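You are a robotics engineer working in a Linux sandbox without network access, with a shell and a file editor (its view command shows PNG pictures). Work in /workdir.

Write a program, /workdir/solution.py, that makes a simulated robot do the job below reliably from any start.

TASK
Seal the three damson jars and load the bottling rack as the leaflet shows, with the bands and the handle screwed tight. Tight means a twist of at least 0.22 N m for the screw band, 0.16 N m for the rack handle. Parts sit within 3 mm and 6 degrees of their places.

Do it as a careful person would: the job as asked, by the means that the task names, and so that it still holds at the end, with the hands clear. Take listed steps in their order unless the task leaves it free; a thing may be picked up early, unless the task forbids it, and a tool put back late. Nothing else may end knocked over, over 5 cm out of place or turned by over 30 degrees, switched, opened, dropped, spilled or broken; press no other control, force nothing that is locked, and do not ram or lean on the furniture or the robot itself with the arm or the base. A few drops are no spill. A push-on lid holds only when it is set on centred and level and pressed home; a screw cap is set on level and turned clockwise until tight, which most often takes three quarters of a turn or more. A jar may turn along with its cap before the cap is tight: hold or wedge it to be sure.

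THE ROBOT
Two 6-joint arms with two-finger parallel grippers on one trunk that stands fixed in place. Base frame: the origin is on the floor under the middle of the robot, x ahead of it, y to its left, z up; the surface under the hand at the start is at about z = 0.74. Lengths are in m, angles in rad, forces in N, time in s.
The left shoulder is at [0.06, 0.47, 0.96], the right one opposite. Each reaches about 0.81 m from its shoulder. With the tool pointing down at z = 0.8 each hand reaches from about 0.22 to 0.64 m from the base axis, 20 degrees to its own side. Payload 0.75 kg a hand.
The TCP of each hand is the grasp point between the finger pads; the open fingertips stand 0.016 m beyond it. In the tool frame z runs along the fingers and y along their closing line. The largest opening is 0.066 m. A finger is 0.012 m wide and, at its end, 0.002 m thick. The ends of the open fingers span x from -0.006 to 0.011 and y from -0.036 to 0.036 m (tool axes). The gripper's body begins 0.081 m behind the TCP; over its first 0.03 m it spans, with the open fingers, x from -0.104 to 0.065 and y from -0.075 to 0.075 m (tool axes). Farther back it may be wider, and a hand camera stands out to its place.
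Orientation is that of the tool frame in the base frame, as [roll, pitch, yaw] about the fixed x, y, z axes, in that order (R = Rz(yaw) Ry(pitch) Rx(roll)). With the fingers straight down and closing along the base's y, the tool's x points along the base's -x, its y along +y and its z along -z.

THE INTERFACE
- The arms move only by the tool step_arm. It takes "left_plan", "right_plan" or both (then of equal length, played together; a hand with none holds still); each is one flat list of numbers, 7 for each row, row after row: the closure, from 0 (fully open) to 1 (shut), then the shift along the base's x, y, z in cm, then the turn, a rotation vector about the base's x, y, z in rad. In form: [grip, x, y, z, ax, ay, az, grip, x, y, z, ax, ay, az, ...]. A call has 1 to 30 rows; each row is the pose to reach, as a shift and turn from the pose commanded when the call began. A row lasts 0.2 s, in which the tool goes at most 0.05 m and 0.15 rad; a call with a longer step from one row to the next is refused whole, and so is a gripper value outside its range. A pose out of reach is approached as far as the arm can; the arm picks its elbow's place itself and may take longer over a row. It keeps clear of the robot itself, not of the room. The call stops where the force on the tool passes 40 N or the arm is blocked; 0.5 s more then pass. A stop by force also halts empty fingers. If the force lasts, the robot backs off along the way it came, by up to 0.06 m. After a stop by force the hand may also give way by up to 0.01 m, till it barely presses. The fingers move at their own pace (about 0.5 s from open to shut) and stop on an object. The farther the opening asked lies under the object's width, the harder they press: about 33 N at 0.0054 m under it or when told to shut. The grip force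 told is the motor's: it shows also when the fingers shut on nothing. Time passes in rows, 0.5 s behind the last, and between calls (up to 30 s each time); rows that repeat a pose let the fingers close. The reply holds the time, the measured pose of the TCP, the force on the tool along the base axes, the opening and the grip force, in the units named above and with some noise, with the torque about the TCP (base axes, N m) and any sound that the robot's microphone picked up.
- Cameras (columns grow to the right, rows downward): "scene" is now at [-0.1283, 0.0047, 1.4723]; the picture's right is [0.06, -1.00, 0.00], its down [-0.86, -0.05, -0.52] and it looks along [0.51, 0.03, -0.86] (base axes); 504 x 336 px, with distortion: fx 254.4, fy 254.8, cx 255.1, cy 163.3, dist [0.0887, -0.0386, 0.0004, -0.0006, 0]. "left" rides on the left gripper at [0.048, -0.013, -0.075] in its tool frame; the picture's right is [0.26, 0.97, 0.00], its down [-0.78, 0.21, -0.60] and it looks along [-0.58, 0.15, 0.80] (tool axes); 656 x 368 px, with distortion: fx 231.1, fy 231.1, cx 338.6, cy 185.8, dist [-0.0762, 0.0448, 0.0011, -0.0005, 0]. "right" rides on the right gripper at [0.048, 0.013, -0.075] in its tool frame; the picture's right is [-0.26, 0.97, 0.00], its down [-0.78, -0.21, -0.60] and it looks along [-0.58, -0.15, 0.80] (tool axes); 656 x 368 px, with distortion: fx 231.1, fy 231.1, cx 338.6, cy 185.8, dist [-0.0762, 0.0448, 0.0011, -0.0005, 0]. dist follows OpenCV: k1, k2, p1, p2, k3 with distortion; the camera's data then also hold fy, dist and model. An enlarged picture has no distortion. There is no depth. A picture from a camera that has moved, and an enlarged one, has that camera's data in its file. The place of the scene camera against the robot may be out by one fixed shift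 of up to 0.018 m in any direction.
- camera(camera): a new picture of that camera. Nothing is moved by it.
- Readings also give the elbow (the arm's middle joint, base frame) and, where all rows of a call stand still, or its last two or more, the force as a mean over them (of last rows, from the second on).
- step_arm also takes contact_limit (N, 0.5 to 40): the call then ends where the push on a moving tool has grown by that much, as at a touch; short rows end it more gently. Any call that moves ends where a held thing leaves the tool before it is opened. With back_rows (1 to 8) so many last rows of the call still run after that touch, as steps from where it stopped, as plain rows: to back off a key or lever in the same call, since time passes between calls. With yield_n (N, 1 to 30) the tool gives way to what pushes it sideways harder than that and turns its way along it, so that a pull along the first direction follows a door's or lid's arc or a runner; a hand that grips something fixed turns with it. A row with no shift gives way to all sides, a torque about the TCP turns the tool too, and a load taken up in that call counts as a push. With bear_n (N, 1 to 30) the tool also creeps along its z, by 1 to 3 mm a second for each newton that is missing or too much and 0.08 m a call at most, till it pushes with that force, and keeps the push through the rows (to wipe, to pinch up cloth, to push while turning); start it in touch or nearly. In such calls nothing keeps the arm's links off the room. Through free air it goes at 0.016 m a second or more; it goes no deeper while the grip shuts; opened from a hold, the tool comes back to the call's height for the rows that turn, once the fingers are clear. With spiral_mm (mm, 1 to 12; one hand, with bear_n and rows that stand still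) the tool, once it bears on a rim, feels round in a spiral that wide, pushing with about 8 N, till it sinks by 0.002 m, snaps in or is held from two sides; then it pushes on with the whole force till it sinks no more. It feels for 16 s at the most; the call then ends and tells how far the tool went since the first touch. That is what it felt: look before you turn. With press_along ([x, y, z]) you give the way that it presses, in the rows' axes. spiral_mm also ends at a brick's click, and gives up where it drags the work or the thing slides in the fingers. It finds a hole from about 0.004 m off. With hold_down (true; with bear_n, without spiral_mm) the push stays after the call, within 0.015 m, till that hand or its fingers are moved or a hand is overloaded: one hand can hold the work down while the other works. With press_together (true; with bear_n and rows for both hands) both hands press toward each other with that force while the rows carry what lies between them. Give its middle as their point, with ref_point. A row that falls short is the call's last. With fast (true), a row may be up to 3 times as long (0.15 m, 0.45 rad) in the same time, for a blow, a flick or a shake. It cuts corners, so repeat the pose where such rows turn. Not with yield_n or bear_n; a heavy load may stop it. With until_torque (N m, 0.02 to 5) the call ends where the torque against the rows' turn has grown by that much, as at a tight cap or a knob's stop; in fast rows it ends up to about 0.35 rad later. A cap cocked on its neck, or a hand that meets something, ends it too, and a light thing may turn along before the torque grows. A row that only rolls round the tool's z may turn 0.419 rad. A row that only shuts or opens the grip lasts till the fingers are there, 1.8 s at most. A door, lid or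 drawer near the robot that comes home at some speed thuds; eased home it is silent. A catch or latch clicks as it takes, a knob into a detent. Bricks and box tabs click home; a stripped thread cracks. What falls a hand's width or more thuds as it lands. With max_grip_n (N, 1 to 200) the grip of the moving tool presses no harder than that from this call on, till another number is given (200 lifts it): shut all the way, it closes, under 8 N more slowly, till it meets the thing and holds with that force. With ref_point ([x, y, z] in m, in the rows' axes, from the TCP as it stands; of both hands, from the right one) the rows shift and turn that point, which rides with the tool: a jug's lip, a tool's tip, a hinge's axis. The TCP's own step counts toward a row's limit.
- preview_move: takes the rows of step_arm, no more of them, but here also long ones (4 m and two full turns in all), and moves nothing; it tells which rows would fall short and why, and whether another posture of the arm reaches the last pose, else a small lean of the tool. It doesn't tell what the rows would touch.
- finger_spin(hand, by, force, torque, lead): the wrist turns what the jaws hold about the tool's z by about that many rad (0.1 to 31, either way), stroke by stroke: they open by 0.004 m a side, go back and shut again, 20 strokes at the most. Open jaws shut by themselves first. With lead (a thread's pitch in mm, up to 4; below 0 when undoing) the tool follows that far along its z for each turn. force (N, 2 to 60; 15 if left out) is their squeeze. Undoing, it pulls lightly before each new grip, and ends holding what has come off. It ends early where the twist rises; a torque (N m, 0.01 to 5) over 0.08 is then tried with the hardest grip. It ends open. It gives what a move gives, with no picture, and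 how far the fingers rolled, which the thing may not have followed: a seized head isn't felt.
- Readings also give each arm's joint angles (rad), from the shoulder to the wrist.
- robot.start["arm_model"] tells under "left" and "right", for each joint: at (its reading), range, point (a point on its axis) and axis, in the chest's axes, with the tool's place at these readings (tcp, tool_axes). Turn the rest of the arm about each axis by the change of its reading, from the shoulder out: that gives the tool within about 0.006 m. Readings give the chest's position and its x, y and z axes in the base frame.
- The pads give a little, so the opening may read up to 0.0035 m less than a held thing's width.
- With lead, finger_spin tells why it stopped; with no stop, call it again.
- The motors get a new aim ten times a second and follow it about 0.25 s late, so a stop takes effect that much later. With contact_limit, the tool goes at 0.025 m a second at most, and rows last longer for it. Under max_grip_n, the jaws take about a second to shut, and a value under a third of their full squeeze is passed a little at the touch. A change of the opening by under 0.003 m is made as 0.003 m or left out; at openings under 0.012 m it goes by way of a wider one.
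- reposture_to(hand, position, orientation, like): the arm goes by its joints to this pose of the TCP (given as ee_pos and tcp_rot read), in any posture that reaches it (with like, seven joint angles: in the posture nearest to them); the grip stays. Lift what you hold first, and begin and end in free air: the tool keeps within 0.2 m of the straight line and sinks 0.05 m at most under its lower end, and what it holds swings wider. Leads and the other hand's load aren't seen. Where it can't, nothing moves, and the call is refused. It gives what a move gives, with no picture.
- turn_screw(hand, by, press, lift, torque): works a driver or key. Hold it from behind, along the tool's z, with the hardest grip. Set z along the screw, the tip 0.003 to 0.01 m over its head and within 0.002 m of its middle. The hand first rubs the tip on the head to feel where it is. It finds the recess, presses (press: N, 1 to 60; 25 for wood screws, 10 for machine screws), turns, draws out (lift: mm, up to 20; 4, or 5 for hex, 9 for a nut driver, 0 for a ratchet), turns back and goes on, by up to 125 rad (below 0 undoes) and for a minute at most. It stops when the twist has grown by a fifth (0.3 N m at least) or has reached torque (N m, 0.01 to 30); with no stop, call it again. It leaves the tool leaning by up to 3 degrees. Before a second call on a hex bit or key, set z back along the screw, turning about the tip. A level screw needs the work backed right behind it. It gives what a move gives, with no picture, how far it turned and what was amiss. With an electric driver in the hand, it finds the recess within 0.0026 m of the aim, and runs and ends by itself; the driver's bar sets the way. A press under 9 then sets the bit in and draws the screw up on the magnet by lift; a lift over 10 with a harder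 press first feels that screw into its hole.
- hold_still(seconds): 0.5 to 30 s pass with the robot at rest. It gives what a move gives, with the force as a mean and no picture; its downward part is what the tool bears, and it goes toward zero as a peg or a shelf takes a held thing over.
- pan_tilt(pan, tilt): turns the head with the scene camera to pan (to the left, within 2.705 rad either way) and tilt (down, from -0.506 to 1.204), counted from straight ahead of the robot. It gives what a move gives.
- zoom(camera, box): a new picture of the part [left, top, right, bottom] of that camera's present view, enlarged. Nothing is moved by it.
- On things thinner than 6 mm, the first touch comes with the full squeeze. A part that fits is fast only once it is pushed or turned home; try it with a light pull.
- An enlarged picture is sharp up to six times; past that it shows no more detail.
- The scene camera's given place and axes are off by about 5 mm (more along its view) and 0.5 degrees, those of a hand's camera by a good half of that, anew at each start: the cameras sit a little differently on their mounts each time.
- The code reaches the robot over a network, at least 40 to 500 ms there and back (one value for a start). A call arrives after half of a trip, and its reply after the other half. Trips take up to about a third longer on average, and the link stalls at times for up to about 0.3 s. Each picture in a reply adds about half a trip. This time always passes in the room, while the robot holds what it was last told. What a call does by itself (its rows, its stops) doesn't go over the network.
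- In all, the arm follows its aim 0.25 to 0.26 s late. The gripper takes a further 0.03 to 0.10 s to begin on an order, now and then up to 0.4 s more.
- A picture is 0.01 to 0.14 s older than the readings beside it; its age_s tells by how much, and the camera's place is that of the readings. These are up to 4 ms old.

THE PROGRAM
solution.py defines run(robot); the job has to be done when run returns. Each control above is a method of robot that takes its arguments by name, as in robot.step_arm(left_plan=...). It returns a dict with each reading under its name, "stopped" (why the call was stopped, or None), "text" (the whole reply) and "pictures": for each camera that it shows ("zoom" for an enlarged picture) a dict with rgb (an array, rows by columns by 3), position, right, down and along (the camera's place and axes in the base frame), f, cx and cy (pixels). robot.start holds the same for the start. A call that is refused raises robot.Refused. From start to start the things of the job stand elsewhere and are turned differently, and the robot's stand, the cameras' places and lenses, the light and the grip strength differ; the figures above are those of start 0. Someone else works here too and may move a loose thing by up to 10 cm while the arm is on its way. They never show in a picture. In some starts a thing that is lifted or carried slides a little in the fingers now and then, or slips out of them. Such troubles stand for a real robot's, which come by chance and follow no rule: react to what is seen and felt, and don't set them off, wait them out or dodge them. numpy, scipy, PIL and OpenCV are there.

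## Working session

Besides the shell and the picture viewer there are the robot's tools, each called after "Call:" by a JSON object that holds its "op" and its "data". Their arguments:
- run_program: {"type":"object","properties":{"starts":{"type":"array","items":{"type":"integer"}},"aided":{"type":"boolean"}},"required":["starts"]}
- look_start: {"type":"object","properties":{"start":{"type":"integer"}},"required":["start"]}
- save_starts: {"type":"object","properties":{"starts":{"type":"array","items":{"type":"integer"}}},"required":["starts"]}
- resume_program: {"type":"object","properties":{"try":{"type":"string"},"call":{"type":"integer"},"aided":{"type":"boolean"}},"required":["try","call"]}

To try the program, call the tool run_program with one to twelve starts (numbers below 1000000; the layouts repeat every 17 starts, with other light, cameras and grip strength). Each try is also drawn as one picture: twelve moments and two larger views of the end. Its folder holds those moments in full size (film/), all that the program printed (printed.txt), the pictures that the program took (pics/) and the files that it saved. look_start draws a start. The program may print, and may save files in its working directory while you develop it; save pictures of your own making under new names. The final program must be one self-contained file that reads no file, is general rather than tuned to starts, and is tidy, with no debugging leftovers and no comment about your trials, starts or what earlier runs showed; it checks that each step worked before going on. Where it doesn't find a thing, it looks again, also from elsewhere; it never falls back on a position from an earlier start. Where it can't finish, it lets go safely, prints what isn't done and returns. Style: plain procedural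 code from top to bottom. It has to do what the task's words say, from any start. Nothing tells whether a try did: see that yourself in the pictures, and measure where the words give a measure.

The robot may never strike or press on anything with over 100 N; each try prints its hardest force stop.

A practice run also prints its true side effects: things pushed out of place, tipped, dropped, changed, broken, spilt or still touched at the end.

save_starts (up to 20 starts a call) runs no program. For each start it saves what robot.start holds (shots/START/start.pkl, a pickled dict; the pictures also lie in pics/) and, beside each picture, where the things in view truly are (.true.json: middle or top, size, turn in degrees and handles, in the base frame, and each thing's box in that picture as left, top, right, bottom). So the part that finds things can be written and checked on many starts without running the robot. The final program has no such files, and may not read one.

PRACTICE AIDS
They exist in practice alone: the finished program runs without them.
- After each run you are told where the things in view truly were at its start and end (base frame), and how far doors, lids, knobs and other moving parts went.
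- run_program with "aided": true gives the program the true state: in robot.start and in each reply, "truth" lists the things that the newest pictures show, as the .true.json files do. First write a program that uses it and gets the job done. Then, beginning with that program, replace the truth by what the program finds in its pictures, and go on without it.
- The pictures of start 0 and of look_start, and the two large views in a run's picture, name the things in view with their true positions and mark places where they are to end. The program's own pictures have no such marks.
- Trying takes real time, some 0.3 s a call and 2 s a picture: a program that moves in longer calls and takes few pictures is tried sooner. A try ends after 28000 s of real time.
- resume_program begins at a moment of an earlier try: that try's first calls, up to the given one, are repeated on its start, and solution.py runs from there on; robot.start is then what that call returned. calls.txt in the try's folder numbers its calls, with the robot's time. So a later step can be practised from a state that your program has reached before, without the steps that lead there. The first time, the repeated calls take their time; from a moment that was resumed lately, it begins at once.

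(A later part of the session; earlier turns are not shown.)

```bash
cd /workdir && cat src/h_plan.py src/i_hands.py
```

```text
# ---------------------------------------------------------------- choosing grips

STROKE_STEP = np.pi / 24
REGRIP_COST = 5.0
UPRIGHT = (0, 12, -12, 24, -24, 35, -35, 45, -45, 55)
LYING = (0, 15, -15, 30, -30, 45, -45, 55, -55, 65, -65, 78, -78, 90, -90, 110, -110)
# Where a part is held: height on it (mm), width there (mm), how far off its axis (mm), how far behind the fingertips
# (mm), a cost, and the angles (degrees) between the tool and the part's axis.
HOLDS = {
    "jar": [(79, 53, 0, 7, 0, UPRIGHT)],
    "ring": [(1.2, 5, 23.5, 4.4, 0, UPRIGHT), (1.2, 5, -23.5, 4.4, 0, UPRIGHT)],
    "lid": [(5, 52, 0, 4.2, 0, UPRIGHT)],
    "band": [(15, 60, 0, 8, 0, UPRIGHT)],
    "handle": [(117, 34, 0, 7, 0, LYING), (83, 15, 0, 4, 1, (70, -70, 90, -90, 110, -110))],
    "thermometer": [(91.5, 42, 0, 7, 0, LYING), (66, 4.5, 0, 5, 1, (70, -70, 90, -90, 110, -110, 128, -128, 136, -136)),
                    (45, 4.5, 0, 6, 1, (150, -150, 165, -165))],
}
# What a part sits on, how high over that part's foot, and how deep it goes over or into it.
BASE = {"jar": "rack", "ring": "jar", "lid": "jar", "band": "jar", "handle": "rack", "thermometer": "handle"}
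SEAT = {"jar": 0.004, "ring": 0.084, "lid": 0.0868, "band": 0.0806, "handle": 0.024, "thermometer": 0.05}
DEPTH = {"jar": 0.022, "ring": 0.008, "lid": 0.0055, "band": 0.017, "handle": 0.01, "thermometer": 0.085}


def pad_point(up, below):
    """The middle of the finger's face where it stands this far above its lowest corner, up being a tool direction."""
    rim = np.array([finger_section(back, 0, 1)[corner] for back, corner in ((40, 0), (0, 0), (0, 2), (40, 2))])
    heights = rim @ up - (rim @ up).min() - below
    cuts = [a + (b - a) * p / (p - q) for a, b, p, q in zip(rim, rim[1:], heights, heights[1:]) if p * q < 0]
    return np.mean(cuts, axis=0) * [1, 0, 1]


def grips(kind):
    """The ways to hold a part; "pose" is the part's pose in the tool's frame."""
    found = []
    for height, width, aside, back, cost, leans in HOLDS[kind]:
        for lean in np.radians(leans):
            R = (ry(-lean) @ DOWN).T
            pad = np.array([PAD - 0.07e-3 * back, 0, TIP - back / 1e3])
            if kind in ("ring", "lid"):
                pad = pad_point(R[:, 2], back / 1e3)
            found.append({"pose": (pad - R @ [0, aside / 1e3, height / 1e3], R), "pad": pad, "lean": lean,
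                          "cost": cost + 0.15 * (lean < 0),
                          "width": width / 1e3, "opening": min(MAX_OPENING, (width + (10 if width < 20 else 16)) / 1e3)})
    return found


def way_out(tool):
    """The direction in which open fingers come and go."""
    return unit(UP - tool[1][:, 2])


def posture_cost(q):
    """Stretched, twisted and nearly singular postures are less exact."""
    limits = np.exp(-(np.minimum(q - JOINT_MIN, JOINT_MAX - q)) / 0.12).sum()
    return float(limits + 2 * np.exp((JOINT_MIN[2] - q[2]) / 0.3) + 0.25 * q[3] ** 2 + 0.02 * q[5] ** 2)


def tool_at(pose, grip, spin):
    return compose((pose[0], pose[1] @ rz(spin)), invert(grip["pose"]))


def stance_cost(hand, tool, spheres, skip, bound=np.inf, rise=0.02):
    """How awkward it is to have the tool there and to come and go; infinite where it cannot be done."""
    askew = 6 * tool[1][2, 1] ** 2
    q = joints_for(hand, tool, 0.02) if tool[1][2, 2] < -0.4 and askew < bound else None
    if q is None or posture_cost(q) + askew > bound:
        return np.inf
    around = arm_spheres(hand, q, spheres)
    solid = around[around[:, 3] > 0]
    room = min(gap(around, skip, 0.015), gap(solid, skip, 0.02) - 0.004, headroom(solid) - 0.004)
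    out = joints_for(hand, shifted(tool, 0.035 * way_out(tool)), 0.02)
    up = joints_for(hand, shifted(tool, rise * UP), 0.02)
    if room < 0.001 or headroom(around) < -0.004 or out is None or up is None or np.abs(up - q).max() > 1:
        return np.inf
    for share in (0.5, 1):
        room = min(room, gap(around + np.r_[0.035 * share * way_out(tool), 0], skip, 0.015))
    cost = max(posture_cost(q), posture_cost(up)) + 2.5 * np.exp(-room / 0.004) + askew
    return cost if room > 0.001 else np.inf


def spins(pose):
    """Turns about a part's axis that are worth trying; the first has the jaws level."""
    axis = pose[1][:, 2]
    if abs(axis[2]) > 0.985:
        return np.arange(24) * np.pi / 12
    level = pose[1].T @ cross(UP, axis)
    first = np.arctan2(level[1], level[0]) - np.pi / 2
    return [first + half + off for off in (0, 0.2, -0.2, 0.35, -0.35, 0.5, -0.5, 0.6, -0.6) for half in (0, np.pi)]


def best_stance(hand, pose, grip, skip, rise=0.02):
    """The cost and tool pose of the best way to have the jaws round a part that has this pose."""
    spheres, best = hand_spheres(grip["opening"]), (np.inf, None)
    for spin in spins(pose):
        tool = tool_at(pose, grip, spin)
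        cost = stance_cost(hand, tool, spheres, skip, best[0], rise)
        if cost < best[0]:
            best = cost, tool
    return best


def stances(kind, pose, skip, rise=0.02):
    """For each hand and grip (by its number) that can be had at this pose, the cost."""
    found = {}
    for hand in SIDE:
        if norm((pose[0] - SHOULDER[hand])[:2]) < 0.8 + HEIGHT[kind]:
            for number, grip in enumerate(grips(kind)):
                cost, tool = best_stance(hand, pose, grip, skip, rise)
                if tool is not None:
                    found[hand, number] = cost + 1.5 * (1 + tool[1][2, 2]) + grip["cost"]
    return found


def best_stroke(hand, pose, grip, skip):
    """Tool poses, a step apart, along the longest clockwise turn of a part that this grip can make."""
    spheres, run, best = hand_spheres(grip["opening"]), [], []
    tools = [tool_at(pose, grip, -i * STROKE_STEP) for i in range(round(2 * np.pi / STROKE_STEP))]
    free = [stance_cost(hand, tool, spheres, skip, 3.0) < np.inf for tool in tools]
    for tool, usable in zip(2 * tools, 2 * free):
        if not usable or run and np.abs(joints_for(hand, tool) - joints_for(hand, run[-1])).max() > 3 * STROKE_STEP:
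            run = []
        run = run + [tool] if usable else []
        best = max(best, run, key=len)
    return best


# ---------------------------------------------------------------- choosing the next move

def loose(*kinds):
    return [part for part in WORLD["parts"] if not part.get("done") and (part["kind"] in kinds or not kinds)]


def stack(place):
    """The parts that are in a cup (0, 1, 2) or on the stud (3)."""
    return [part for part in WORLD["parts"] if part.get("place") == place]


def open_places(kind):
    """The places that are ready for a part of this kind."""
    before = {"jar": 0, "ring": 1, "lid": 2, "band": 3, "handle": 0, "thermometer": 1}[kind]
    places = (3,) if kind in ("handle", "thermometer") else (0, 1, 2)
    return [place for place in places if sum(bool(part.get("done")) for part in stack(place)) == before]


def base_of(kind, place):
    return WORLD["rack"] if BASE[kind] == "rack" else next(part for part in stack(place) if part["kind"] == BASE[kind])


def seat_of(kind, place):
    p, R = base_of(kind, place)["pose"]
    return p + R @ (SEAT[kind] * UP + (CUPS[place] if kind == "jar" else 0)), EYE


def lying_on(part):
    """The loose parts that lie over this one."""
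    def covered(a, b):
        eye = a["pose"][0] + 50 * UP
        p, R = b["pose"]
        return hidden(R.T @ (eye - p), (outline(a["kind"], a["pose"], eye, 0.002)[0] - p) @ R, SHAPE[b["kind"]]).sum()

    return [other for other in loose() if other is not part and covered(part, other) > covered(other, part)]


def resting_poses(part):
    """Poses in which a part can be put down on the bare table: some for each arm and some for both."""
    kind, table = part["kind"], WORLD["table"]
    spots = [p for p in table_grid(0.02).reshape(-1, 3) if cv2.pointPolygonTest(table, p[:2].tolist(), True) > 0.02]
    room = np.array([gap(np.r_[p + 0.008 * UP, 0][None], [part], 0.1) for p in spots])
    far = np.array([[norm((p - SHOULDER[hand])[:2]) for hand in SIDE] for p in spots])
    chosen, poses = [], []
    for awkward in 2 * [np.abs(far[:, 0] - 0.43), np.abs(far[:, 1] - 0.43), far.max(1), 2 * far.max(1)]:
        fresh = np.array([all(norm(p - other) > 0.07 for other in chosen) for p in spots])
        chosen.append(spots[np.argmax(np.minimum(room, SIZE[kind] + 0.04) - 0.2 * awkward + fresh + (room > 0.04))])
    tilts = {"handle": (88.3,), "thermometer": (78, 90, 180)}.get(kind, (0,))
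    for spot, tilt in itertools.product(chosen, np.radians(tilts)):
        for a in np.arange(8 if np.sin(tilt) > 0.5 else 1) * np.pi / 4:
            R = rz(a) @ ry(tilt)
            pose = np.r_[(spot - 0.7 * HEIGHT[kind] * R[:, 2])[:2], resting(kind, R)], R
            spheres = carried(pose, part_spheres(kind))
            if gap(spheres, [part]) > 0.012 and cv2.pointPolygonTest(table, pose[0][:2].tolist(), True) > 0:
                poses.append(pose)
    return poses


def detour(part, starts, goals):
    """The cheapest way to a grip among goals by putting the part down once or twice.

    Gives its cost, and the first move: hand and grip number, and the pose to put it down in.
    """
    stops = [(pose, with_full_rack(stances, part["kind"], pose, [part])) for pose in resting_poses(part)]
    held, best = {key: (cost, key, None) for key, cost in starts.items()}, (np.inf, None, None)
    for _ in range(2):
        before, held = held, {}
        for pose, here in stops:
            shared = [key for key in here if key in before]
            if shared:
                key = min(shared, key=lambda key: before[key][0] + here[key])
                cost, first, stop = before[key]
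                cramped = 60 * (0.03 - gap(carried(pose, part_spheres(part["kind"])), [part]))
                for then in here:
                    total = cost + here[key] + here[then] + cramped + REGRIP_COST
                    if total < held.get(then, (np.inf,))[0]:
                        held[then] = total, first, stop or pose
        for key in set(held) & set(goals):
            if held[key][0] + goals[key] < best[0]:
                best = (held[key][0] + goals[key],) + held[key][1:]
    return best


def seat_stances(kind, place, part):
    return stances(kind, seat_of(kind, place), [part] + stack(place), DEPTH[kind] + 0.015)


def clearing_move(part, depth=0):
    """The move (part, hand and grip, pose) that puts a part, or first what is in its way, aside."""
    starts = stances(part["kind"], part["pose"], [part])
    if lying_on(part) or not starts:
        return unblocking_move(part, depth)
    _, key, pose = detour(part, starts, {(hand, n): 0.5 * grip["cost"] + 2 * abs(abs(grip["lean"]) - 0.8) for hand in SIDE
                                         for n, grip in enumerate(grips(part["kind"]))})
    if key is None:
        raise RuntimeError(f"the {part['kind']} cannot be put aside")
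    return part, key, pose


def unblocking_move(part, depth=0):
    """The move that takes away what lies on a part or keeps the fingers from it."""
    spheres = carried(part["pose"], part_spheres(part["kind"]))
    near = [other for other in loose() if other is not part and gap_to_part(spheres, other["kind"], other["pose"]) < 0.12]
    freeing = [some for n in (1, 2) for some in itertools.combinations(near, n)
               if not lying_on(part) and stances(part["kind"], part["pose"], [part, *some])]
    if depth > 2 or not freeing and not lying_on(part):
        raise RuntimeError(f"the {part['kind']} cannot be reached")
    return clearing_move((lying_on(part) or freeing[0])[0], depth + 1)


def with_full_rack(function, *arguments):
    """The function's result as it would be with a jar in each cup."""
    parts = WORLD["parts"]
    WORLD["parts"] = parts + [{"kind": "jar", "pose": shifted(seat_of("jar", place), 0.006 * UP), "done": True}
                              for place in open_places("jar")]
    result = function(*arguments)
    WORLD["parts"] = parts
    return result


def in_the_way(part, kind):
    """Whether a part has to go before those of this kind are loaded: it lies on the rack, or jars would shut it in."""
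    if gap_to_part(carried(part["pose"], part_spheres(part["kind"])) - [0, 0, 0.004, 0], "rack", WORLD["rack"]["pose"]) < 0:
        return True
    arguments = part["kind"], part["pose"], [part]
    return kind == "jar" and not with_full_rack(stances, *arguments) and bool(stances(*arguments))


def next_move(kind):
    """What to do next for a part of this kind: the part, the hand and grip, and a place's number or a pose to go to."""
    parts, places = loose(kind), open_places(kind)
    for other in loose():
        if other["kind"] != kind and in_the_way(other, kind):
            return clearing_move(other)
    if not parts:
        raise RuntimeError(f"no {kind} is found")
    starts = [{} if lying_on(part) else stances(kind, part["pose"], [part]) for part in parts]
    goals = [seat_stances(kind, place, parts[0]) for place in places]
    direct = {(i, j): min([(start[key] + goal[key], key) for key in start if key in goal] + [(3 * REGRIP_COST, ())])
              for i, start in enumerate(starts) for j, goal in enumerate(goals)}
    pairings = [list(zip(some, order_)) for some in itertools.permutations(range(len(parts)), min(len(parts), len(places)))
                for order_ in itertools.permutations(range(len(places)), len(some))]
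    pairs = min(pairings, key=lambda pairs: sum(direct[pair][0] for pair in pairs))
    i, j = max(pairs, key=lambda pair: (bool(starts[pair[0]]), min(goals[pair[1]].values(), default=0)))
    if not starts[i]:
        return unblocking_move(parts[i])
    cost, key = direct[i, j]
    if cost > 2 * REGRIP_COST:
        longer, first, pose = detour(parts[i], starts[i], goals[j])
        if longer < cost or not key:
            if first is None:
                raise RuntimeError(f"no way is found to bring the {kind} to its place")
            return parts[i], first, pose
    return parts[i], key, places[j]


# ---------------------------------------------------------------- taking and setting down

SQUEEZE = {"ring": 12, "lid": 20, "thermometer": 20}
WEIGHT = {"jar": 2.7, "handle": 0.8}
LEAST_FIT = {"jar": 0.38, "ring": 0.45, "lid": 0.45, "band": 0.45, "handle": 0.42, "thermometer": 0.42, "rack": 0.4}


def covers_of(parts):
    """All parts but these, where they now are."""
    return [(other["kind"], compose(tool_pose(other["hand"]), other["grip"]) if other.get("hand") else other["pose"])
            for other in WORLD["parts"] if not any(other is part for part in parts)]


def refit(view, parts, search, spread, reach=0.001):
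    """Find parts, which move as one, again near where they are thought to be; tells whether they are there."""
    fit = align([view], [(part["kind"], part["pose"]) for part in parts], spread, search, covers_of(parts), reach)
    if fit["good"] < LEAST_FIT[parts[0]["kind"]] or fit["count"] < 40:
        return False
    change = compose(fit["pose"], invert(parts[0]["pose"]))
    for part in [part for part in WORLD["parts"] if part.get("done")] if parts[0] is WORLD["rack"] else parts:
        part["pose"] = compose(change, part["pose"])
    return True


def in_sight(hand, q, kind, pose, near):
    """The share of a part's edges within 5 cm of a point that a hand's camera would see at readings q."""
    arm = ARM[hand]
    view = dict(arm["lens"], pose=camera_pose(hand, q), tool=tool_pose(hand, q), mask=np.zeros(arm["lens"]["rgb"].shape[:2], bool))
    mask_fingers(view, arm["width"])
    held = [(arm["held"]["kind"], compose(view["tool"], arm["held"]["grip"]))] if arm["held"] else []
    covers = [other for other in others_than() if other[1] is not pose]
    every, (P, pixels, _) = seen_edges(view, kind, pose)[0], seen_edges(view, kind, pose, held + covers)
    seen = P[in_view(view, pixels, 12)]
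    return (np.linalg.norm(seen - near, axis=1) < 0.05).sum() / ((np.linalg.norm(every - near, axis=1) < 0.05).sum() + 1)


def look_from(hand, tool, rises, part, near):
    """Take the tool over a pose, by one of the rises, to where its camera has the best view of a part near a point."""
    spheres, choices = tool_spheres(hand), []
    for offset in lattice(np.arange(-60, 61, 20), np.arange(-60, 61, 20), 1e3 * np.array(rises)):
        q = joints_for(hand, shifted(tool, offset), 0.02)
        if q is not None and norm(offset[:2]) < 0.065 and gap(arm_spheres(hand, q, spheres)) > 0.008:
            steep = unit(camera_pose(hand, q)[0] - near)[2]
            choices.append((in_sight(hand, q, part["kind"], part["pose"], near) + 0.5 * min(steep, 0.85) - 2 * norm(offset)
                            - 0.05 * posture_cost(q), q))
    if not choices:
        raise RuntimeError(f"the {hand} arm cannot get over the {part['kind']}")
    travel(hand, max(choices, key=lambda choice: choice[0])[1])


def stance(hand, pose, grip, skip, rise=0.02):
    tool = best_stance(hand, pose, grip, skip, rise)[1]
    if tool is None:
        raise RuntimeError(f"the {hand} hand has no room there")
    return tool


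def facing(pose, grip, tool):
    """The tool pose for this grip on a part that is turned most nearly like tool."""
    R = pose[1].T @ tool[1] @ grip["pose"][1]
    return tool_at(pose, grip, np.arctan2(R[1, 0] - R[0, 1], R[0, 0] + R[1, 1]))


def holds(hand, grip):
    """Whether the jaws have stopped at the width of this grip."""
    return max(0.0015, grip["width"] - 0.005) < ARM[hand]["width"] < grip["width"] + 0.003


def grasp(hand, part, grip, tool, force):
    """Look at a part from close by and shut the jaws on it, the tool being turned about like tool.

    Gives the tool's pose just before they shut.
    """
    kind = part["kind"]
    sway = 0.06 if kind in TILTS else 0.01
    park(OTHER[hand])
    set_jaws(hand, grip["opening"])
    for distance, search in ((0.06, 0.02), (0.022, 0.004)):
        q = joints_for(hand, shifted(tool, distance * way_out(tool)))
        travel(hand, reachable(hand, shifted(tool, 0.035 * way_out(tool))) if q is None else q)
        view = hand_view(hand, surroundings(kind, part["pose"], search + 0.003))
        if not refit(view, [part], search, [0.01, 0.01, 0.004, sway, sway, sway]):
            raise RuntimeError(f"the {kind} is not where it was")
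        tool = facing(part["pose"], grip, tool)
    settle(hand, shifted(tool, 0.02 * way_out(tool)), grip["pad"], [0.0015, 0.0015, 0.003, 0.03], 3)
    glide(hand, shifted(tool, 0.002 * UP), 0.005)
    settle(hand, tool, grip["pad"], [0.0015, 0.0015, 0.001, 0.03], 3)
    tool = tool_pose(hand)
    set_jaws(hand, 0, force)
    if not holds(hand, grip):
        raise RuntimeError(f"the jaws have missed the {kind}")
    return tool


def lift(hand):
    """Raise the held part straight up till it is free of what it was in or round."""
    arm = ARM[hand]
    kind, pose = arm["held"]["kind"], compose(tool_pose(hand), arm["held"]["grip"])
    points = np.vstack([carried(other[1], part_spheres(other[0])) for other in others_than()])[:, :3]
    near = points[np.linalg.norm((points - middle(kind, pose))[:, :2], axis=1) < RADIUS[kind] + 0.005]
    height = max(0.04, near[:, 2].max(initial=0) - TABLE - headroom(carried(pose, part_spheres(kind))) + 0.015)
    drive(hand, [raised(hand, arm["q"], z) for z in np.r_[0.003, 0.008, np.arange(0.015, height, 0.012), height]])


def take(hand, part, grip):
    """Grip a part and lift it; the jaws have centred it between them."""
    arm, kind = ARM[hand], part["kind"]
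    tool = grasp(hand, part, grip, stance(hand, part["pose"], grip, [part]), SQUEEZE.get(kind, 200))
    p, R = compose(invert(tool), part["pose"])
    centre = p + R[:, 2] * ((grip["pad"] - p) @ R[:, 2])
    square = swing(R[:, 2], R[:, 2] * [1, 0, 1])
    part["grip"] = centre * [1, 0, 1] + grip["pose"][0] * [0, 1, 0] + square @ (p - centre), square @ R
    part["hold"], part["hand"], arm["held"], arm["weight"] = grip, hand, part, WEIGHT.get(kind, 0.2)
    lift(hand)


def check_grip(hand, *points):
    """See how the part lies in the fingers, in a picture that also shows the points; gives that picture."""
    part = ARM[hand]["held"]
    view = hand_view(hand, np.vstack([surroundings(part["kind"], compose(tool_pose(hand), part["grip"]), 0.008), *points]))
    part["pose"] = compose(view["tool"], part["grip"])
    if part["kind"] == "jar":
        refit(view, [part], 0.0, [0.001] * 3 + [0.02] * 3)
    elif not refit(view, [part], 0.004, [0.003] * 3 + [0.08] * 3, 0.002):
        raise RuntimeError(f"the {part['kind']} is not in the fingers as it was")
    part["grip"] = compose(invert(view["tool"]), part["pose"])
    if not holds(hand, part["hold"]):
        raise RuntimeError(f"the {part['kind']} has slipped")
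    return view


def tool_for(hand, pose, like, skip):
    """The tool pose, turned about like this one if it can be, that brings the held part to a pose."""
    part = ARM[hand]["held"]
    grip = dict(part["hold"], pose=part["grip"])
    tool = facing(pose, grip, like)
    return tool if joints_for(hand, tool, 0.01) is not None else stance(hand, pose, grip, skip)


def height_over(hand, pose):
    return compose(tool_pose(hand), ARM[hand]["held"]["grip"])[0][2] - pose[0][2]


def let_go(hand, opening):
    """Stop pressing, open the jaws and draw them away."""
    arm, tool = ARM[hand], tool_pose(hand)
    if arm["held"]:
        arm["held"].update(pose=compose(tool, arm["held"]["grip"]), hand=None)
    arm["held"], arm["weight"] = None, 0.0
    drive(hand, [arm["q"]], free=False)
    set_jaws(hand, opening)
    glide(hand, shifted(tool, 0.035 * way_out(tool)), 0.007)


def put_down(hand, pose):
    """Lay the held part on the table, and see how it has come to rest."""
    part = ARM[hand]["held"]
    tool = stance(hand, pose, part["hold"], [part])
    travel(hand, raised(hand, reachable(hand, tool), 0.05))
    check_grip(hand)
    tool = tool_for(hand, pose, tool, [part])
    glide(hand, shifted(tool, 0.008 * UP))
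    glide(hand, shifted(tool, -0.001 * UP), 0.002, free=False)
    let_go(hand, part["hold"]["opening"])
    view = hand_view(hand, surroundings(part["kind"], part["pose"], 0.02))
    if not refit(view, [part], 0.006, [0.005] * 3 + [0.08] * 3) and not inspect(part):
        raise RuntimeError(f"the {part['kind']} has not stayed where it was put")
```

```bash
cd /workdir && cat src/j_steps.py src/k_main.py; cat dev/dbg.py dev/resume.py dev/vis.py build.sh
```

```text
# ---------------------------------------------------------------- putting parts in their places

# How far (m) a part may be off its seat's middle and still go in.
PLAY = {"jar": 0.002, "lid": 0.001, "band": 0.0015, "handle": 0.0007, "thermometer": 0.002}
# Where it is tried, one after the other, in units of that play.
TRIES = [np.zeros(3)] * 2 + [r * heading(a) for r, n in ((1.1, 4), (2.0, 8)) for a in np.arange(n) * 2 * np.pi / n]


def bases(kind, place):
    """The parts that a part of this kind is put on; they move as one."""
    return [WORLD["rack"]] if BASE[kind] == "rack" else [part for part in stack(place) if part["kind"] != kind]


def look_over(hand, place):
    """Hold the part over its seat and see both; gives the tool pose that seats it."""
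    part = ARM[hand]["held"]
    kind, under, skip = part["kind"], bases(part["kind"], place), [part] + stack(place)
    tool = stance(hand, seat_of(kind, place), part["hold"], skip, DEPTH[kind] + 0.015)
    stations = [(DEPTH[kind] + np.array([0.018, 0.035, 0.055]), 0.003 if BASE[kind] == "rack" else 0.008)]
    if BASE[kind] == "rack":
        stations.insert(0, (np.array([0.11, 0.13]) - SEAT[kind], 0.012))
    for rises, search in stations:
        p, R = seat_of(kind, place)
        look_from(hand, tool, rises, under[0], p + min(DEPTH[kind], 0.085) * UP)
        around = surroundings(under[0]["kind"], under[0]["pose"], search + 0.003)
        view = check_grip(hand, around[np.linalg.norm(around - p, axis=1) < 0.11])
        if not refit(view, under, search, [0.004, 0.004, 0.0015, 0.004, 0.004, 0.02], 0.0007):
            raise RuntimeError(f"the {under[0]['kind']} is not where it was")
        tool = tool_for(hand, seat_of(kind, place), tool, skip)
    return tool


def lower(hand, tool, seat):
    """Lower the held part into its seat; where it lands on the rim, lift it and try a little to the side."""
    part = ARM[hand]["held"]
    rim, play = DEPTH[part["kind"]], PLAY[part["kind"]]
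    glide(hand, shifted(tool, (rim + 0.008) * UP))
    for offset in TRIES:
        aim = shifted(tool, play * offset)
        settle(hand, shifted(aim, (rim + 0.003) * UP), part["grip"][0], [0.0004, 0.0004, 0.0015, 0.02])
        glide(hand, shifted(aim, (rim - 0.006) * UP), 0.002, free=False)
        if height_over(hand, seat) < rim - 0.003:
            glide(hand, shifted(aim, -0.002 * UP), 0.003, free=False)
            if height_over(hand, seat) < 0.0025:
                return
        glide(hand, shifted(aim, (rim + 0.004) * UP), 0.004, free=False)
    raise RuntimeError(f"the {part['kind']} does not go into its place")


def sits(hand, part, place):
    """Look whether a part that was let go sits level and centred in its place."""
    kind = part["kind"]
    part["pose"] = seat = seat_of(kind, place)
    top = seat[0] + HEIGHT[kind] * UP
    if in_sight(hand, ARM[hand]["q"], kind, seat, top) < 0.75:
        look_from(hand, tool_pose(hand), (0.0, 0.025), part, top)
    sway = 0.005 if kind == "jar" else 0.08
    if not refit(hand_view(hand, surroundings(kind, seat, 0.015)), [part], 0.006, [0.003] * 3 + [sway] * 3):
        raise RuntimeError(f"the {kind} is not seen in its place")
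    off = part["pose"][0] - seat[0]
    if norm(off[:2]) > (0.007 if kind == "jar" else 0.004) or off[2] > 0.0035 or angle(part["pose"][1][:, 2], UP) > 0.09:
        return False
    part.update(place=place, done=True)
    return True


def put_in(hand, place):
    """Put the held part in its place, let go and check it."""
    part = ARM[hand]["held"]
    tool = look_over(hand, place)
    if part["kind"] == "ring":
        lip = base_of("ring", place)["pose"][0][2] + HEIGHT["jar"]
        tool = shifted(tool, (lip + 0.0007 - TABLE - headroom(carried(tool, tool_spheres(hand)))) * UP)
        glide(hand, shifted(tool, 0.006 * UP))
        settle(hand, tool, part["grip"][0], [0.0003, 0.0003, 0.0015, 0.02])
    else:
        lower(hand, tool, seat_of(part["kind"], place))
    let_go(hand, part["hold"]["opening"])
    if not sits(hand, part, place):
        raise RuntimeError(f"the {part['kind']} does not sit right")


def adopt(kind):
    """Have a close look at the parts that are not known to be in a place but seem to be."""
    for part, place in itertools.product(loose(kind), open_places(kind)):
        seat = middle(kind, seat_of(kind, place))
        if norm(middle(kind, part["pose"]) - seat) < 0.015:
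            choices = [(hand, q) for hand in SIDE for q in viewpoints(hand, seat, 0.2, 0.115)]
            hand, q = min(choices, key=lambda choice: posture_cost(choice[1]))
            park(OTHER[hand])
            travel(hand, q)
            sits(hand, part, place)


# ---------------------------------------------------------------- screwing tight

# The twist (N m) to stop at, which leaves a margin over the one asked for, and the grip (N) for running down the thread.
TIGHT = {"band": 0.42, "handle": 0.3}
RUNNING_GRIP = {"band": 200, "handle": 14}
BAND_THREAD = 10.8  # rad: more than a band turns before it meets the lid


def press(force):
    return np.r_[-force * UP, 0, 0, 0]


def twist(reply, hand, axis):
    """The torque that the part puts up against a clockwise turn."""
    return float(np.dot(reply[hand + "_wrist_torque"], axis))


def longest_stroke(part):
    """The hand, the grip and the tool poses for turning a seated part."""
    skip, pose = stack(part["place"]), (part["pose"][0], EYE)
    strokes = [(hand, grip, best_stroke(hand, pose, grip, skip)) for hand in SIDE for grip in grips(part["kind"])
               if 0 <= grip["lean"] < 0.8 and grip["cost"] < 1]
    best = max(strokes, key=lambda stroke: len(stroke[2]) * (1 - stroke[1]["lean"]))
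    if len(best[2]) < 4:
        raise RuntimeError(f"the {part['kind']} cannot be turned")
    return best


def run_down(part, most):
    """Turn a part on by one stroke, of most rad at the most; gives how far, and whether the twist has risen."""
    hand, grip, tools = longest_stroke(part)
    tool = grasp(hand, part, grip, tools[0], RUNNING_GRIP[part["kind"]])
    centre, turned, risen = part["pose"][0], 0.0, False
    for steps in np.array_split(np.arange(1, len(tools)), (len(tools) + 2) // 4):
        level = shifted(tool, (tool_pose(hand)[0] - tool[0]) * UP)
        path = [joints_for(hand, moved(level, centre, np.r_[0, 0, 0, -step * STROKE_STEP * UP])) for step in steps]
        if turned > most or risen or any(q is None for q in path):
            break
        risen = twist(drive(hand, path, press(4), free=False), hand, UP) > 0.12 + 0.3 * grip["lean"]
        turned = steps[-1] * STROKE_STEP
    let_go(hand, grip["opening"])
    return turned, risen


def tighten(part):
    """Turn a part on in small steps till its twist is reached; tells whether it was.

    A jar would turn along, so it is tilted towards the rack's middle till it wedges in its cup.
    """
    kind = part["kind"]
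    hand, grip, tools = longest_stroke(part)
    pivot, tight = np.r_[part["pose"][0][:2], TABLE + 0.015], False
    inward = unit((WORLD["rack"]["pose"][0] - pivot) * [1, 1, 0])
    starts = tools[1:max(2, len(tools) - 7)]
    tool = grasp(hand, part, grip, max(starts, key=lambda tool: abs(rz(-0.3) @ tool[1][:, 1] @ inward)), 200)
    pivot[:2] = part["pose"][0][:2]
    way = unit(rz(-0.3) @ tool[1][:, 1] * [1, 1, 0])
    hinge = cross(UP, way) * np.sign(way @ inward)

    def wrench(turned, tilt, force):
        pose = moved(tool, pivot, np.r_[0, 0, 0, -turned * UP])
        pose = moved(pose, pivot, np.r_[0.03 * np.sin(min(tilt, 0.12)) * UP, tilt * hinge])
        return twist(glide(hand, pose, 0.004, push=press(force), free=False), hand, turn(tilt * hinge) @ UP)

    tilts = np.radians(np.minimum(10.5 + 0.3 * np.arange(20), 15)) * (kind == "band")
    wrench(0.0, tilts[0], 8)
    for i, tilt in enumerate(tilts):
        turned = (i + 1) * (0.04 if kind == "band" else 0.02)
        tight = wrench(turned, tilt, 8) > TIGHT[kind]
        if tight:
            break
    wrench(turned - 0.03, 0.0, 0)
    let_go(hand, grip["opening"])
    return tight


def screw(part):
    """Screw a band or the handle down and tight."""
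    left = BAND_THREAD if part["kind"] == "band" else 40.0
    for _ in range(16):
        turned, risen = run_down(part, left)
        left -= turned
        if risen or left < 0.2:
            if tighten(part):
                part["tight"] = True
                return
            left = max(left, 2.5)
    raise RuntimeError(f"the {part['kind']} does not get tight")


# ---------------------------------------------------------------- the job

STEPS = ("jar", "ring", "lid", "band", "handle", "thermometer")
MOST_FAILURES = 2


def back_off():
    """After something went wrong: get the hands clear, keeping hold of what is still in them."""
    for hand, arm in ARM.items():
        if arm["held"] and not holds(hand, arm["held"]["hold"]):
            forget(arm["held"])
            arm["held"], arm["weight"] = None, 0.0
        if not arm["held"] and arm["closure"] == 1:
            set_jaws(hand, arm["width"] + 0.012)
        if arm["lost"]:
            recover_command(hand)
        if arm["held"]:
            lift(hand)
        elif tool_pose(hand)[0][2] < TABLE + 0.2:
            drive(hand, [raised(hand, arm["q"], z) for z in (0.01, 0.025, 0.045)])


def empty_hands():
    for hand, arm in ARM.items():
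        if arm["held"]:
            part = arm["held"]
            put_down(hand, min(resting_poses(part), key=lambda pose: best_stance(hand, pose, part["hold"], [part])[0]))


def slack(kind):
    """The parts of this kind that are in their places but still have to be screwed tight."""
    return [part for part in WORLD["parts"] if part["kind"] == kind in TIGHT and part.get("done") and not part.get("tight")]


def load(kind):
    """Put all parts of a kind in their places; after a failure, look at everything anew and go on."""
    failures, in_doubt = 0, missing(kind)
    for _ in range(30):
        if not slack(kind) and not open_places(kind):
            return
        try:
            if in_doubt:
                back_off()
                survey()
                empty_hands()
                adopt(kind)
                in_doubt = False
            elif slack(kind):
                screw(slack(kind)[0])
            else:
                part, (hand, number), goal = next_move(kind)
                take(hand, part, grips(part["kind"])[number])
                (put_in if isinstance(goal, int) else put_down)(hand, goal)
        except RuntimeError as trouble:
            failures, in_doubt = failures + 1, True
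            if failures > MOST_FAILURES:
                raise
            print(f"Trying again: {trouble}.")
    raise RuntimeError(f"the {kind} does not get to its place")


def run(robot):
    to_do = list(STEPS)
    try:
        start_arms(robot)
        order("pan_tilt", pan=0.08, tilt=0.9)
        get_bearings()
        survey()
        while to_do:
            load(to_do[0])
            to_do.pop(0)
    except RuntimeError as trouble:
        print(f"Giving up: {trouble}. Not done: {', '.join(to_do)}.")
        back_off()
        empty_hands()
    for hand in SIDE:
        park(hand)


# ======== DEV ONLY ========
import pickle, time, traceback, os
np.set_printoptions(precision=1, suppress=True, linewidth=200)
DBG = {"n": 0, "calls": 0, "log": [], "views": [], "truth": None, "t0": time.time(), "fits": 0, "last": {}}
_print = print
def say(*a):
    with open("debug.txt", "a") as f: _print(f"[{DBG['calls']}]", *a, file=f)
def print(*a): say("PRINT", *a); _print(f"[{DBG['calls']}]", *[str(x)[:150] for x in a], flush=True)
_order = order
def order(name, **k):
    r = _order(name, **k); DBG["calls"] += 1; DBG["last"] = r
    if r.get("truth") is not None:
        new = r["truth"]; DBG["truth"] = new + [t for t in DBG["truth"] or [] if not any(t["name"] == u["name"] and norm(np.subtract(t["centre"], u["centre"])) < 0.04 for u in new)][:40]; DBG["truth_now"] = new
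        for t in r["truth"]: DBG.setdefault("all", {})[t["name"], tuple(np.round(t["centre"], 2))] = t
    DBG["log"].append(dict(n=DBG["calls"], name=name, args=k, r={a: b for a, b in r.items() if a not in ("pictures", "text", "truth")},
                           arm={h: {a: np.copy(ARM[h].get(a)) for a in ("q", "aim", "sag", "band")} for h in ARM}))
    if r.get("stopped"): say("STOPPED", name, r["stopped"])
    for key in r:
        if "sound" in key or "reach" in key or "heard" in key: say("REPLY", key, r[key])
    return r
def keep_view(view):
    if "id" not in view:
        view["id"] = len(DBG["views"])
        DBG["views"].append(dict({k: view[k] for k in ("pose", "fx", "fy", "cx", "cy", "dist", "q", "tool") if k in view}, id=view["id"], call=DBG["calls"], truth=DBG.get("truth_now"), fits=[],
                                 jpg=cv2.imencode(".jpg", view["rgb"][..., ::-1], [1, 96, cv2.IMWRITE_JPEG_SAMPLING_FACTOR, 0x111111])[1], mask=np.packbits(view["mask"]), shape=view["mask"].shape))
    return DBG["views"][view["id"]]
_hand_view = hand_view
def hand_view(hand, points=None):
    v = _hand_view(hand, points); keep_view(v).update(hand=hand, width=ARM[hand]["width"]); return v
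_align = align
def align(views, parts, spread, search=0.0, covers=(), reach=0.001, roll=0.0):
    o = dict(roll=roll); f = _align(views, parts, spread, search, covers, reach, roll)
    if DBG.get("quiet"): return f
    c = middle(*parts[0])
    keep_view(views[0])["fits"].append(dict(parts=parts, spread=spread, search=search, covers=list(covers), reach=reach, o=o, fit=f, now=[(k, moved(p, c, f["motion"])) for k, p in parts]))
    if parts[0][0] != "rack" or f["good"] < 0.6 or "table" in WORLD: say(f"  fit v{views[0]['id']} {parts[0][0]} good {f['good']:.2f} n {f['count']} motion", f["motion"] * 1e3, "at", f["centre"] * 1e3)
    return f
_solve = solve_errors
def solve_errors(s):
    r = _solve(s)
    if len(s) % 7 == 0: say("  solve", r, WORLD["rack"]["pose"][0] * 1e3)
    return r
NAMES = {"bottling rack": "rack", "damson jar": "jar", "rubber ring": "ring", "glass lid": "lid", "screw band": "band", "rack handle": "handle", "bottling thermometer": "thermometer"}
def truth_near(kind, p):
    T = [t for t in DBG["truth"] or [] if NAMES.get(t["name"]) == kind]
    if not T: return None
    t = min(T, key=lambda t: norm(np.array(t["centre"]) - p)); return (np.array(t["centre"]) * 1e3).round(1).tolist(), t["yaw"], t["tilt"]
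def finish():
    if "lens" in ARM.get("left", {}): snap("end")
    pickle.dump(dict(log=DBG["log"], views=DBG["views"], arm={h: {k: v for k, v in a.items() if k != "lens"} for h, a in ARM.items()}, world={k: v for k, v in WORLD.items() if k != "robot"}, extra=DBG.get("extra"), all=DBG.get("all")), open("log.pkl", "wb"))
    print("done", "".join(p["kind"][0].upper() if p.get("tight") else p["kind"][0] for p in WORLD["parts"][1:] if p.get("done")), "t", DBG["last"].get("t"), "real", round(time.time() - DBG["t0"]), "cpu", round(time.process_time()), "pictures", len(DBG["views"]))
def snap(name):
    arm = {h: dict(a, lens={k: (np.zeros(v.shape[:2] + (0,)) if k == "rgb" else v) for k, v in a["lens"].items() if k in ("rgb", "pose", "fx", "fy", "cx", "cy", "dist")}) for h, a in ARM.items()}
    pickle.dump((arm, {k: v for k, v in WORLD.items() if k != "robot"}, DBG["calls"]), open(f"snap_{name}.pkl", "wb")); say("snap", name)
def restore(robot):
    import base64
    arm, world, DBG["calls"] = pickle.loads(base64.b64decode(SNAP)); ARM.update(arm); WORLD.update(world, robot=robot); take_readings(robot.start)
def guarded(f):
    def run(robot):
        try: f(robot)
        except Exception as e: print("CRASH", repr(e), [f"{t.name}:{t.lineno}" for t in traceback.extract_tb(e.__traceback__)[-5:]])
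        finish()
    return run

def quietly(f):
    def g(*a, **k):
        q = DBG.get("quiet"); DBG["quiet"] = True
        try: return f(*a, **k)
        finally: DBG["quiet"] = q
    return g
_candidates = quietly(candidates)
def candidates(view, kind):
    F = _candidates(view, kind); d = keep_view(view); seen = []
    for f in F:
        if all(norm(f["centre"] - g["centre"]) > 0.025 for g in seen) and len(seen) < COUNT.get(kind, 1) + 1: seen.append(f)
    d["fits"] += [dict(parts=[(kind, f["pose"])], now=[(kind, f["pose"])], covers=[], fit=f) for f in seen]
    say(f"  cand v{d['id']} {kind}", " ".join(f"{f['quality']:.2f}@{(f['centre'] * 1e3).round().astype(int).tolist()}" for f in seen)); return F
_inspect = inspect; _quality = quality
def inspect(part):
    best = []
    def q(views, kind, fit, covers): best.append((_quality(views, kind, fit, covers), len(best), fit, views, covers)); return best[-1][0]
    globals()["quality"] = q
    try: ok = quietly(_inspect)(part)
    finally: globals()["quality"] = _quality
    if best:
        s, _, f, views, covers = max(best)
        for v in views: keep_view(v)["fits"].append(dict(parts=[(part["kind"], f["pose"])], now=[(part["kind"], f["pose"])], covers=covers, fit=f))
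        say(f"  inspect v{views[0]['id']} {part['kind']} {ok}", [round(float(b[0]), 2) for b in best], show(part))
    return ok
def show(part):
    k = part["kind"]; m = middle(k, part["pose"]); t = truth_near(k, m - WORLD.get("d", 0))
    return f"{k} {(m * 1e3).round().astype(int).tolist()} tilt {np.degrees(angle(part['pose'][1][:, 2], UP)):.0f}" + (f" err {((m - WORLD.get('d', 0)) * 1e3 - t[0]).round(1).tolist()} t{t[2]}" if t else "")
_bearings = get_bearings
def get_bearings():
    _bearings(); t = truth_near("rack", np.zeros(3))
    if t: WORLD["d"] = np.r_[WORLD["rack"]["pose"][0][:2] - np.array(t[0][:2]) / 1e3, 0]
    say("bearings", WORLD.get("d", np.zeros(3)) * 1e3, "head", (compose(WORLD["head error"], WORLD["rack"]["pose"])[0] - WORLD["rack"]["pose"][0]) * 1e3, turn_of(WORLD["head error"][1]) * 1e3)

def wrap(name, before=None, after=None):
    f = globals()[name]
    def g(*a, **k):
        if before: before(*a, **k)
        r = f(*a, **k)
        if after: after(r, *a, **k)
        return r
    globals()[name] = g
def mark(*a, **k): DBG["snaps"] = DBG.get("snaps", 0) + 1; snap(f"{DBG['calls']}")
def truth_of(kind, p):
    T = [t for t in DBG.get("truth_now") or [] if NAMES.get(t["name"]) == kind and norm(np.array(t["centre"]) - p) < 0.06]
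    t = min(T, key=lambda t: norm(np.array(t["centre"]) - p)) if T else None
    return f"{kind}:{(np.array(t['centre']) * 1e3).round().astype(int).tolist()} y{t['yaw']:.0f} t{t['tilt']}" if t else ""
def truths(part): return truth_of(part["kind"], middle(part["kind"], part["pose"])) + " " + (truth_of("jar", part["pose"][0] - 0.04 * UP) if BASE[part["kind"]] == "jar" else "")
wrap("next_move", mark, lambda r, kind: say("PLAN", show(r[0]), r[1][0], "lean", round(np.degrees(grips(r[0]["kind"])[r[1][1]]["lean"])), "w", grips(r[0]["kind"])[r[1][1]]["width"], "->", r[2] if isinstance(r[2], int) else (r[2][0] * 1e3, r[2][1][:, 2])))
wrap("grasp", None, lambda r, hand, part, grip, tool, force: say("gripped", show(part), "width", ARM[hand]["width"], "force", DBG["last"][hand + "_grasp_force"], "off", (r[0] + r[1] @ grip["pad"] - compose(facing(part["pose"], grip, r), (grip["pad"], EYE))[0]) * 1e3, "moved", (tool_pose(hand)[0] - r[0]) * 1e3))
wrap("height_over", None, lambda r, hand, seat: say("  over", (compose(tool_pose(hand), ARM[hand]["held"]["grip"])[0] - seat[0]) * 1e3))
wrap("settle", None, lambda r, hand, pose, point, slack, *a: slack[0] < 0.001 and say("  settled %.1f" % r, (compose(tool_pose(hand), (point, EYE))[0] - compose(pose, (point, EYE))[0]) * 1e3))
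wrap("sits", None, lambda r, hand, part, place: say("SITS", r, part["kind"], (part["pose"][0] - seat_of(part["kind"], place)[0]) * 1e3, "tilt %.1f" % np.degrees(angle(part["pose"][1][:, 2], UP)), truths(part)))
wrap("twist", None, lambda r, reply, hand, axis: say("  twist %.2f" % r, "roll lag %.0f" % ((ARM[hand]["aim"] - ARM[hand]["q"])[5] * 1e3), "z %.1f" % (tool_pose(hand)[0][2] * 1e3), "w", ARM[hand]["width"], *[truth_of(k, tool_pose(hand)[0] - dz * UP) for k, dz in (("band", 0), ("jar", .05), ("handle", .05), ("rack", .11))]))
wrap("longest_stroke", mark, lambda r, part: say("STROKE", r[0], round(np.degrees(r[1]["lean"])), round(np.degrees(STROKE_STEP * (len(r[2]) - 1)))))
wrap("run_down", None, lambda r, part, most: say("RAN", round(np.degrees(r[0])), r[1]))
wrap("tighten", None, lambda r, part: say("TIGHT", r))
wrap("survey", lambda: say("SURVEY"), lambda r: say("surveyed, missing", {k: missing(k) for k in COUNT if missing(k)}))
if os.path.exists("debug.txt"): os.remove("debug.txt")
def run(robot):
    restore(robot)
    for kind in STEPS: load(kind)
    for hand in SIDE: park(hand)
import sys,pickle,glob,os
for f in sorted(glob.glob('/workdir/src/[a-y]_*.py')): exec(compile(open(f).read(),f,'exec'))
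np.set_printoptions(precision=2,suppress=True,linewidth=200)
def overlay(view,parts,k=2,crop=True,covers=(),gamma=1.0,pad=25):
    im=cv2.resize(view['rgb'],None,fx=k,fy=k,interpolation=cv2.INTER_CUBIC); A=[]
    if gamma!=1: im=((im/255.)**gamma*255).astype(np.uint8)
    for i,(kind,pose) in enumerate(parts):
        P,p,n=seen_edges(view,kind,pose,covers); ok=in_view(view,p); A+=list(p[ok])
        for q,o in zip(p,ok): cv2.circle(im,(int((q[0]+.5)*k),int((q[1]+.5)*k)),1,[(0,255,255),(255,255,0),(255,0,255),(0,255,0)][i%4] if o else (90,90,255),-1)
    if crop and A:
        A=np.array(A); a=np.maximum(0,(A.min(0)-pad)*k).astype(int); b=((A.max(0)+pad)*k).astype(int); im=im[a[1]:b[1],a[0]:b[0]]
    return im
def sheet(ims,out='/workdir/tmp/a.png',cols=3,size=None,labels=None):
    if size: ims=[cv2.resize(i,None,fx=min(size[0]/i.shape[1],size[1]/i.shape[0]),fy=min(size[0]/i.shape[1],size[1]/i.shape[0]),interpolation=cv2.INTER_AREA) for i in ims]
    w=max(i.shape[1] for i in ims);h=max(i.shape[0] for i in ims)
    W=np.zeros((h*((len(ims)+cols-1)//cols),w*cols,3),np.uint8)
    for j,im in enumerate(ims):
        W[(j//cols)*h:(j//cols)*h+im.shape[0],(j%cols)*w:(j%cols)*w+im.shape[1]]=im
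        if labels: cv2.putText(W,str(labels[j]),((j%cols)*w+3,(j//cols)*h+14),0,0.5,(255,255,255),3); cv2.putText(W,str(labels[j]),((j%cols)*w+3,(j//cols)*h+14),0,0.5,(0,0,160),1)
    cv2.imwrite(out,W[...,::-1])
def loadlog(run): return pickle.load(open(f'/workdir/runs/{run}/log.pkl','rb'))
def mkview(d):
    rgb=cv2.imdecode(d['jpg'],1)[...,::-1].copy()
    v=dict(d,rgb=rgb,log=cv2.GaussianBlur(np.log(rgb.astype(np.float32)+20),(0,0),0.8),mask=np.unpackbits(d['mask'])[:d['shape'][0]*d['shape'][1]].reshape(d['shape'])>0)
    return v
def useworld(L): WORLD.update(L['world']); ARM.update(L['arm'])
def findrun(run):
    g=sorted(glob.glob(f'/workdir/runs/*{run}')); return os.path.basename(g[-1])
def crop(view,parts,covers=(),size=380,pad=20,gamma=0.8,dots=True,around=None):
    im=((view['rgb']/255.)**gamma*255); im[view['mask']]+=(0,0,25); im=np.clip(im,0,255).astype(np.uint8)
    pts=[seen_edges(view,k,pose,list(covers)+parts[:i]+parts[i+1:])[1] for i,(k,pose) in enumerate(parts)]; A=np.vstack(pts) if around is None else project(view,around); A=A[in_view(dict(view,mask=view['mask']&False),A)]
    if not len(A): A=np.array([[0,0],im.shape[1::-1]])
    a=np.maximum(0,A.min(0)-pad).astype(int); b=np.minimum(im.shape[1::-1],A.max(0)+pad).astype(int)
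    k=size/max(b-a); im=cv2.resize(im[a[1]:b[1],a[0]:b[0]],None,fx=k,fy=k,interpolation=cv2.INTER_CUBIC if k>1 else cv2.INTER_AREA)
    for i,p in enumerate(pts if dots else []):
        for u in ((p-a+.5)*k)[in_view(view,p)].astype(int): cv2.circle(im,(int(u[0]),int(u[1])),int(size>500),[(0,255,255),(255,255,0),(255,0,255)][i%3],-1)
    return im
#!/bin/sh
# ./build.sh            -> final solution.py
# [SNAP=file] ./build.sh dev [files] -> with logging (and an experiment's run())
cd /workdir
if [ "$1" = dev ]; then shift; cat src/[a-z]_*.py dev/dbg.py "$@" > solution.py; echo "run = guarded(run)" >> solution.py
  if [ -n "$SNAP" ]; then echo "SNAP = '$(base64 -w0 $SNAP)'" >> solution.py; python3 -c "import pickle,sys;print('resume at call',pickle.load(open('$SNAP','rb'))[2])"; else echo "SNAP = None" >> solution.py; fi
else cat src/[a-z]_*.py > solution.py; fi
python3 -m py_compile solution.py && wc -l solution.py
```

```bash
cd /workdir && cat tmp/v5.py; grep -n "PLAN handle" -A14 runs/029_start85/debug.txt | cut -c1-200 | head -70; python3 tmp/v5.py 029_start85 96,102,108 500
```

```text
# v5.py RUN id,id,... [size] : whole views with fits
exec(open('/workdir/dev/vis.py').read())
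ims=[];lab=[]; size=int(sys.argv[-1]) if sys.argv[-1].isdigit() and len(sys.argv)%2==0 else 520
for run,ids in zip(sys.argv[1::2],sys.argv[2::2]):
  L=loadlog(findrun(run))
  for i in map(int,ids.split(',')):
    d=L['views'][i]; v=mkview(d); im=((v['rgb']/255.)**.75*255); im[v['mask']]+=(0,0,25); im=np.clip(im,0,255).astype(np.uint8); k=size/im.shape[1]; im=cv2.resize(im,None,fx=k,fy=k,interpolation=cv2.INTER_CUBIC if k>1 else cv2.INTER_AREA)
    for j,f in enumerate(d['fits']):
        for kind,pose in f['now']:
            p=seen_edges(v,kind,pose,f['covers'])[1]
            for u in ((p+.5)*k)[in_view(v,p)].astype(int): cv2.circle(im,(int(u[0]),int(u[1])),int(size>700),[(0,255,255),(255,255,0),(255,0,255)][j%3],-1)
    ims.append(im); lab.append(f"v{i} "+" ".join(f"{f['parts'][0][0]} {f['fit']['good']:.2f}" for f in d['fits']))
sheet(ims,cols=min(len(ims),1600//size),labels=lab)
336:[677] PLAN handle [362, -272, 755] tilt 89 err [1.8, 1.2, -0.8] t88 right lean 55 w 0.034 -> 3
337-[682]   fit v94 handle good 0.80 n 216 motion [  3.7  -0.9   1.7   4.2  -0.5 -10.6] at [ 365.9 -272.4  756.9]
338-[684]   fit v95 handle good 0.94 n 252 motion [  0.7  -0.1   0.2 -23.6   1.8   7.4] at [ 366.6 -272.5  757.1]
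339-[688] gripped handle [367, -273, 757] tilt 88 err [6.2, 0.2, 1.1] t88 width 0.0324 force 32.8 off [-0.9  0.1  0. ] moved [-0.2 -0.  -0.1]
340-[692]   fit v96 handle good 0.75 n 107 motion [  0.8  -1.8  -1.2 -41.2 -15.2   0.2] at [383.5  30.8 916.4]
341-[692]   fit v96 rack good 0.00 n 0 motion [-10.8  -5.4   0.7   0.    0.    0. ] at [369.4  26.4 757.9]
342-[692] PRINT Trying again: the rack is not where it was.
343-[693] SURVEY
344-[714]   fit v97 rack good 0.76 n 450 motion [ -1.2   0.8   0.2   1.4   0.3 -12.8] at [379.   32.6 757.4]
345-[714]   fit v97 thermometer good 0.57 n 91 motion [ 1.2 -2.7 -0.1  1.4 -6.3  7.6] at [ 473.9 -124.5  752.4]
346-[714] surveyed, missing {}
347-[716]   fit v98 handle good 0.75 n 165 motion [  0.   -0.4  -0.3 -18.3  -0.6   2.9] at [ 330.1 -212.4  808. ]
348-[722]   fit v99 handle good 0.77 n 231 motion [  0.6  -0.6  -0.3  -9.6  -0.6 -16. ] at [ 329.  -213.7  756.8]
349-[722] snap 722
350:[722] PLAN handle [329, -214, 757] tilt 88 err [5.6, 0.9, 0.8] t88 right lean 45 w 0.034 -> 3
351-[725]   fit v100 handle good 0.83 n 214 motion [ 0.7 -0.8 -0.  13.1 -0.3 -2.5] at [ 329.7 -214.5  756.8]
352-[727]   fit v101 handle good 0.75 n 228 motion [ 0.8  0.5  0.6 -0.6 -0.2  0.2] at [ 330.4 -214.   757.4]
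353-[731] gripped handle [330, -214, 757] tilt 89 err [7.1, 0.7, 1.4] t88 width 0.0324 force 32.9 off [-0.4  0.3 -0.2] moved [-0.   0.1  0.1]
354-[735]   fit v102 handle good 0.88 n 131 motion [  0.8   0.4  -0.2   9.7 -17.1   0. ] at [383.2  32.8 917. ]
355-[735]   fit v102 rack good 0.00 n 0 motion [-1.   4.9  0.2  0.   0.   0. ] at [379.2  36.7 757.4]
356-[735] PRINT Trying again: the rack is not where it was.
357-[736] SURVEY
358-[756]   fit v103 rack good 0.76 n 450 motion [ -1.2   0.8   0.2   1.4   0.3 -12.6] at [379.   32.6 757.4]
359-[756]   fit v103 thermometer good 0.57 n 91 motion [ 1.2 -2.7 -0.1  1.3 -6.7  7.3] at [ 473.9 -124.5  752.4]
360-[756] surveyed, missing {}
361-[758]   fit v104 handle good 0.82 n 178 motion [ 0.2 -0.   0.4  5.  -0.3 -2.9] at [ 329.2 -212.6  807.8]
362-[764]   fit v105 handle good 0.86 n 203 motion [  0.2  -0.2  -0.3   5.   -0.6 -14.2] at [ 329.7 -212.6  757.2]
363-[764] snap 764
364:[764] PLAN handle [330, -213, 757] tilt 89 err [6.3, 1.1, 1.2] t88 right lean 45 w 0.034 -> 3
365-[767]   fit v106 handle good 0.83 n 214 motion [-0.7 -0.4 -0.4 -2.3  0.1  1.6] at [ 328.9 -213.   756.8]
366-[769]   fit v107 handle good 0.74 n 228 motion [ 1.1  0.4  0.5 -1.8 -0.2 -1.1] at [ 330.  -212.6  757.4]
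367-[773] gripped handle [330, -213, 757] tilt 89 err [6.6, 1.1, 1.4] t88 width 0.0324 force 32.7 off [ 0.6 -0.2  0.4] moved [-0.2 -0.1 -0.1]
368-[777]   fit v108 handle good 0.88 n 127 motion [  1.3   0.1  -0.3   5.7 -27.8  -0. ] at [385.1  32.4 915.7]
369-[777]   fit v108 rack good 0.00 n 0 motion [ 0.6  5.5 -1.5  0.   0.   0. ] at [380.8  37.3 755.7]
370-[777] PRINT Giving up: the rack is not where it was. Not done: handle, thermometer.
371-[781]   fit v109 handle good 0.81 n 175 motion [  0.6   0.2  -1.9 -36.2  -1.5 -12.2] at [ 328.9 -211.2  805.4]
372-[787]   fit v110 handle good 0.83 n 204 motion [  1.9  -0.1   0.3   3.7  -0.4 -11.9] at [ 330.6 -212.1  757.7]
373-[788] snap end
374-[788] PRINT done jjjBBBlllrrr t 1423.7 real 2417 cpu 120 pictures 111
```

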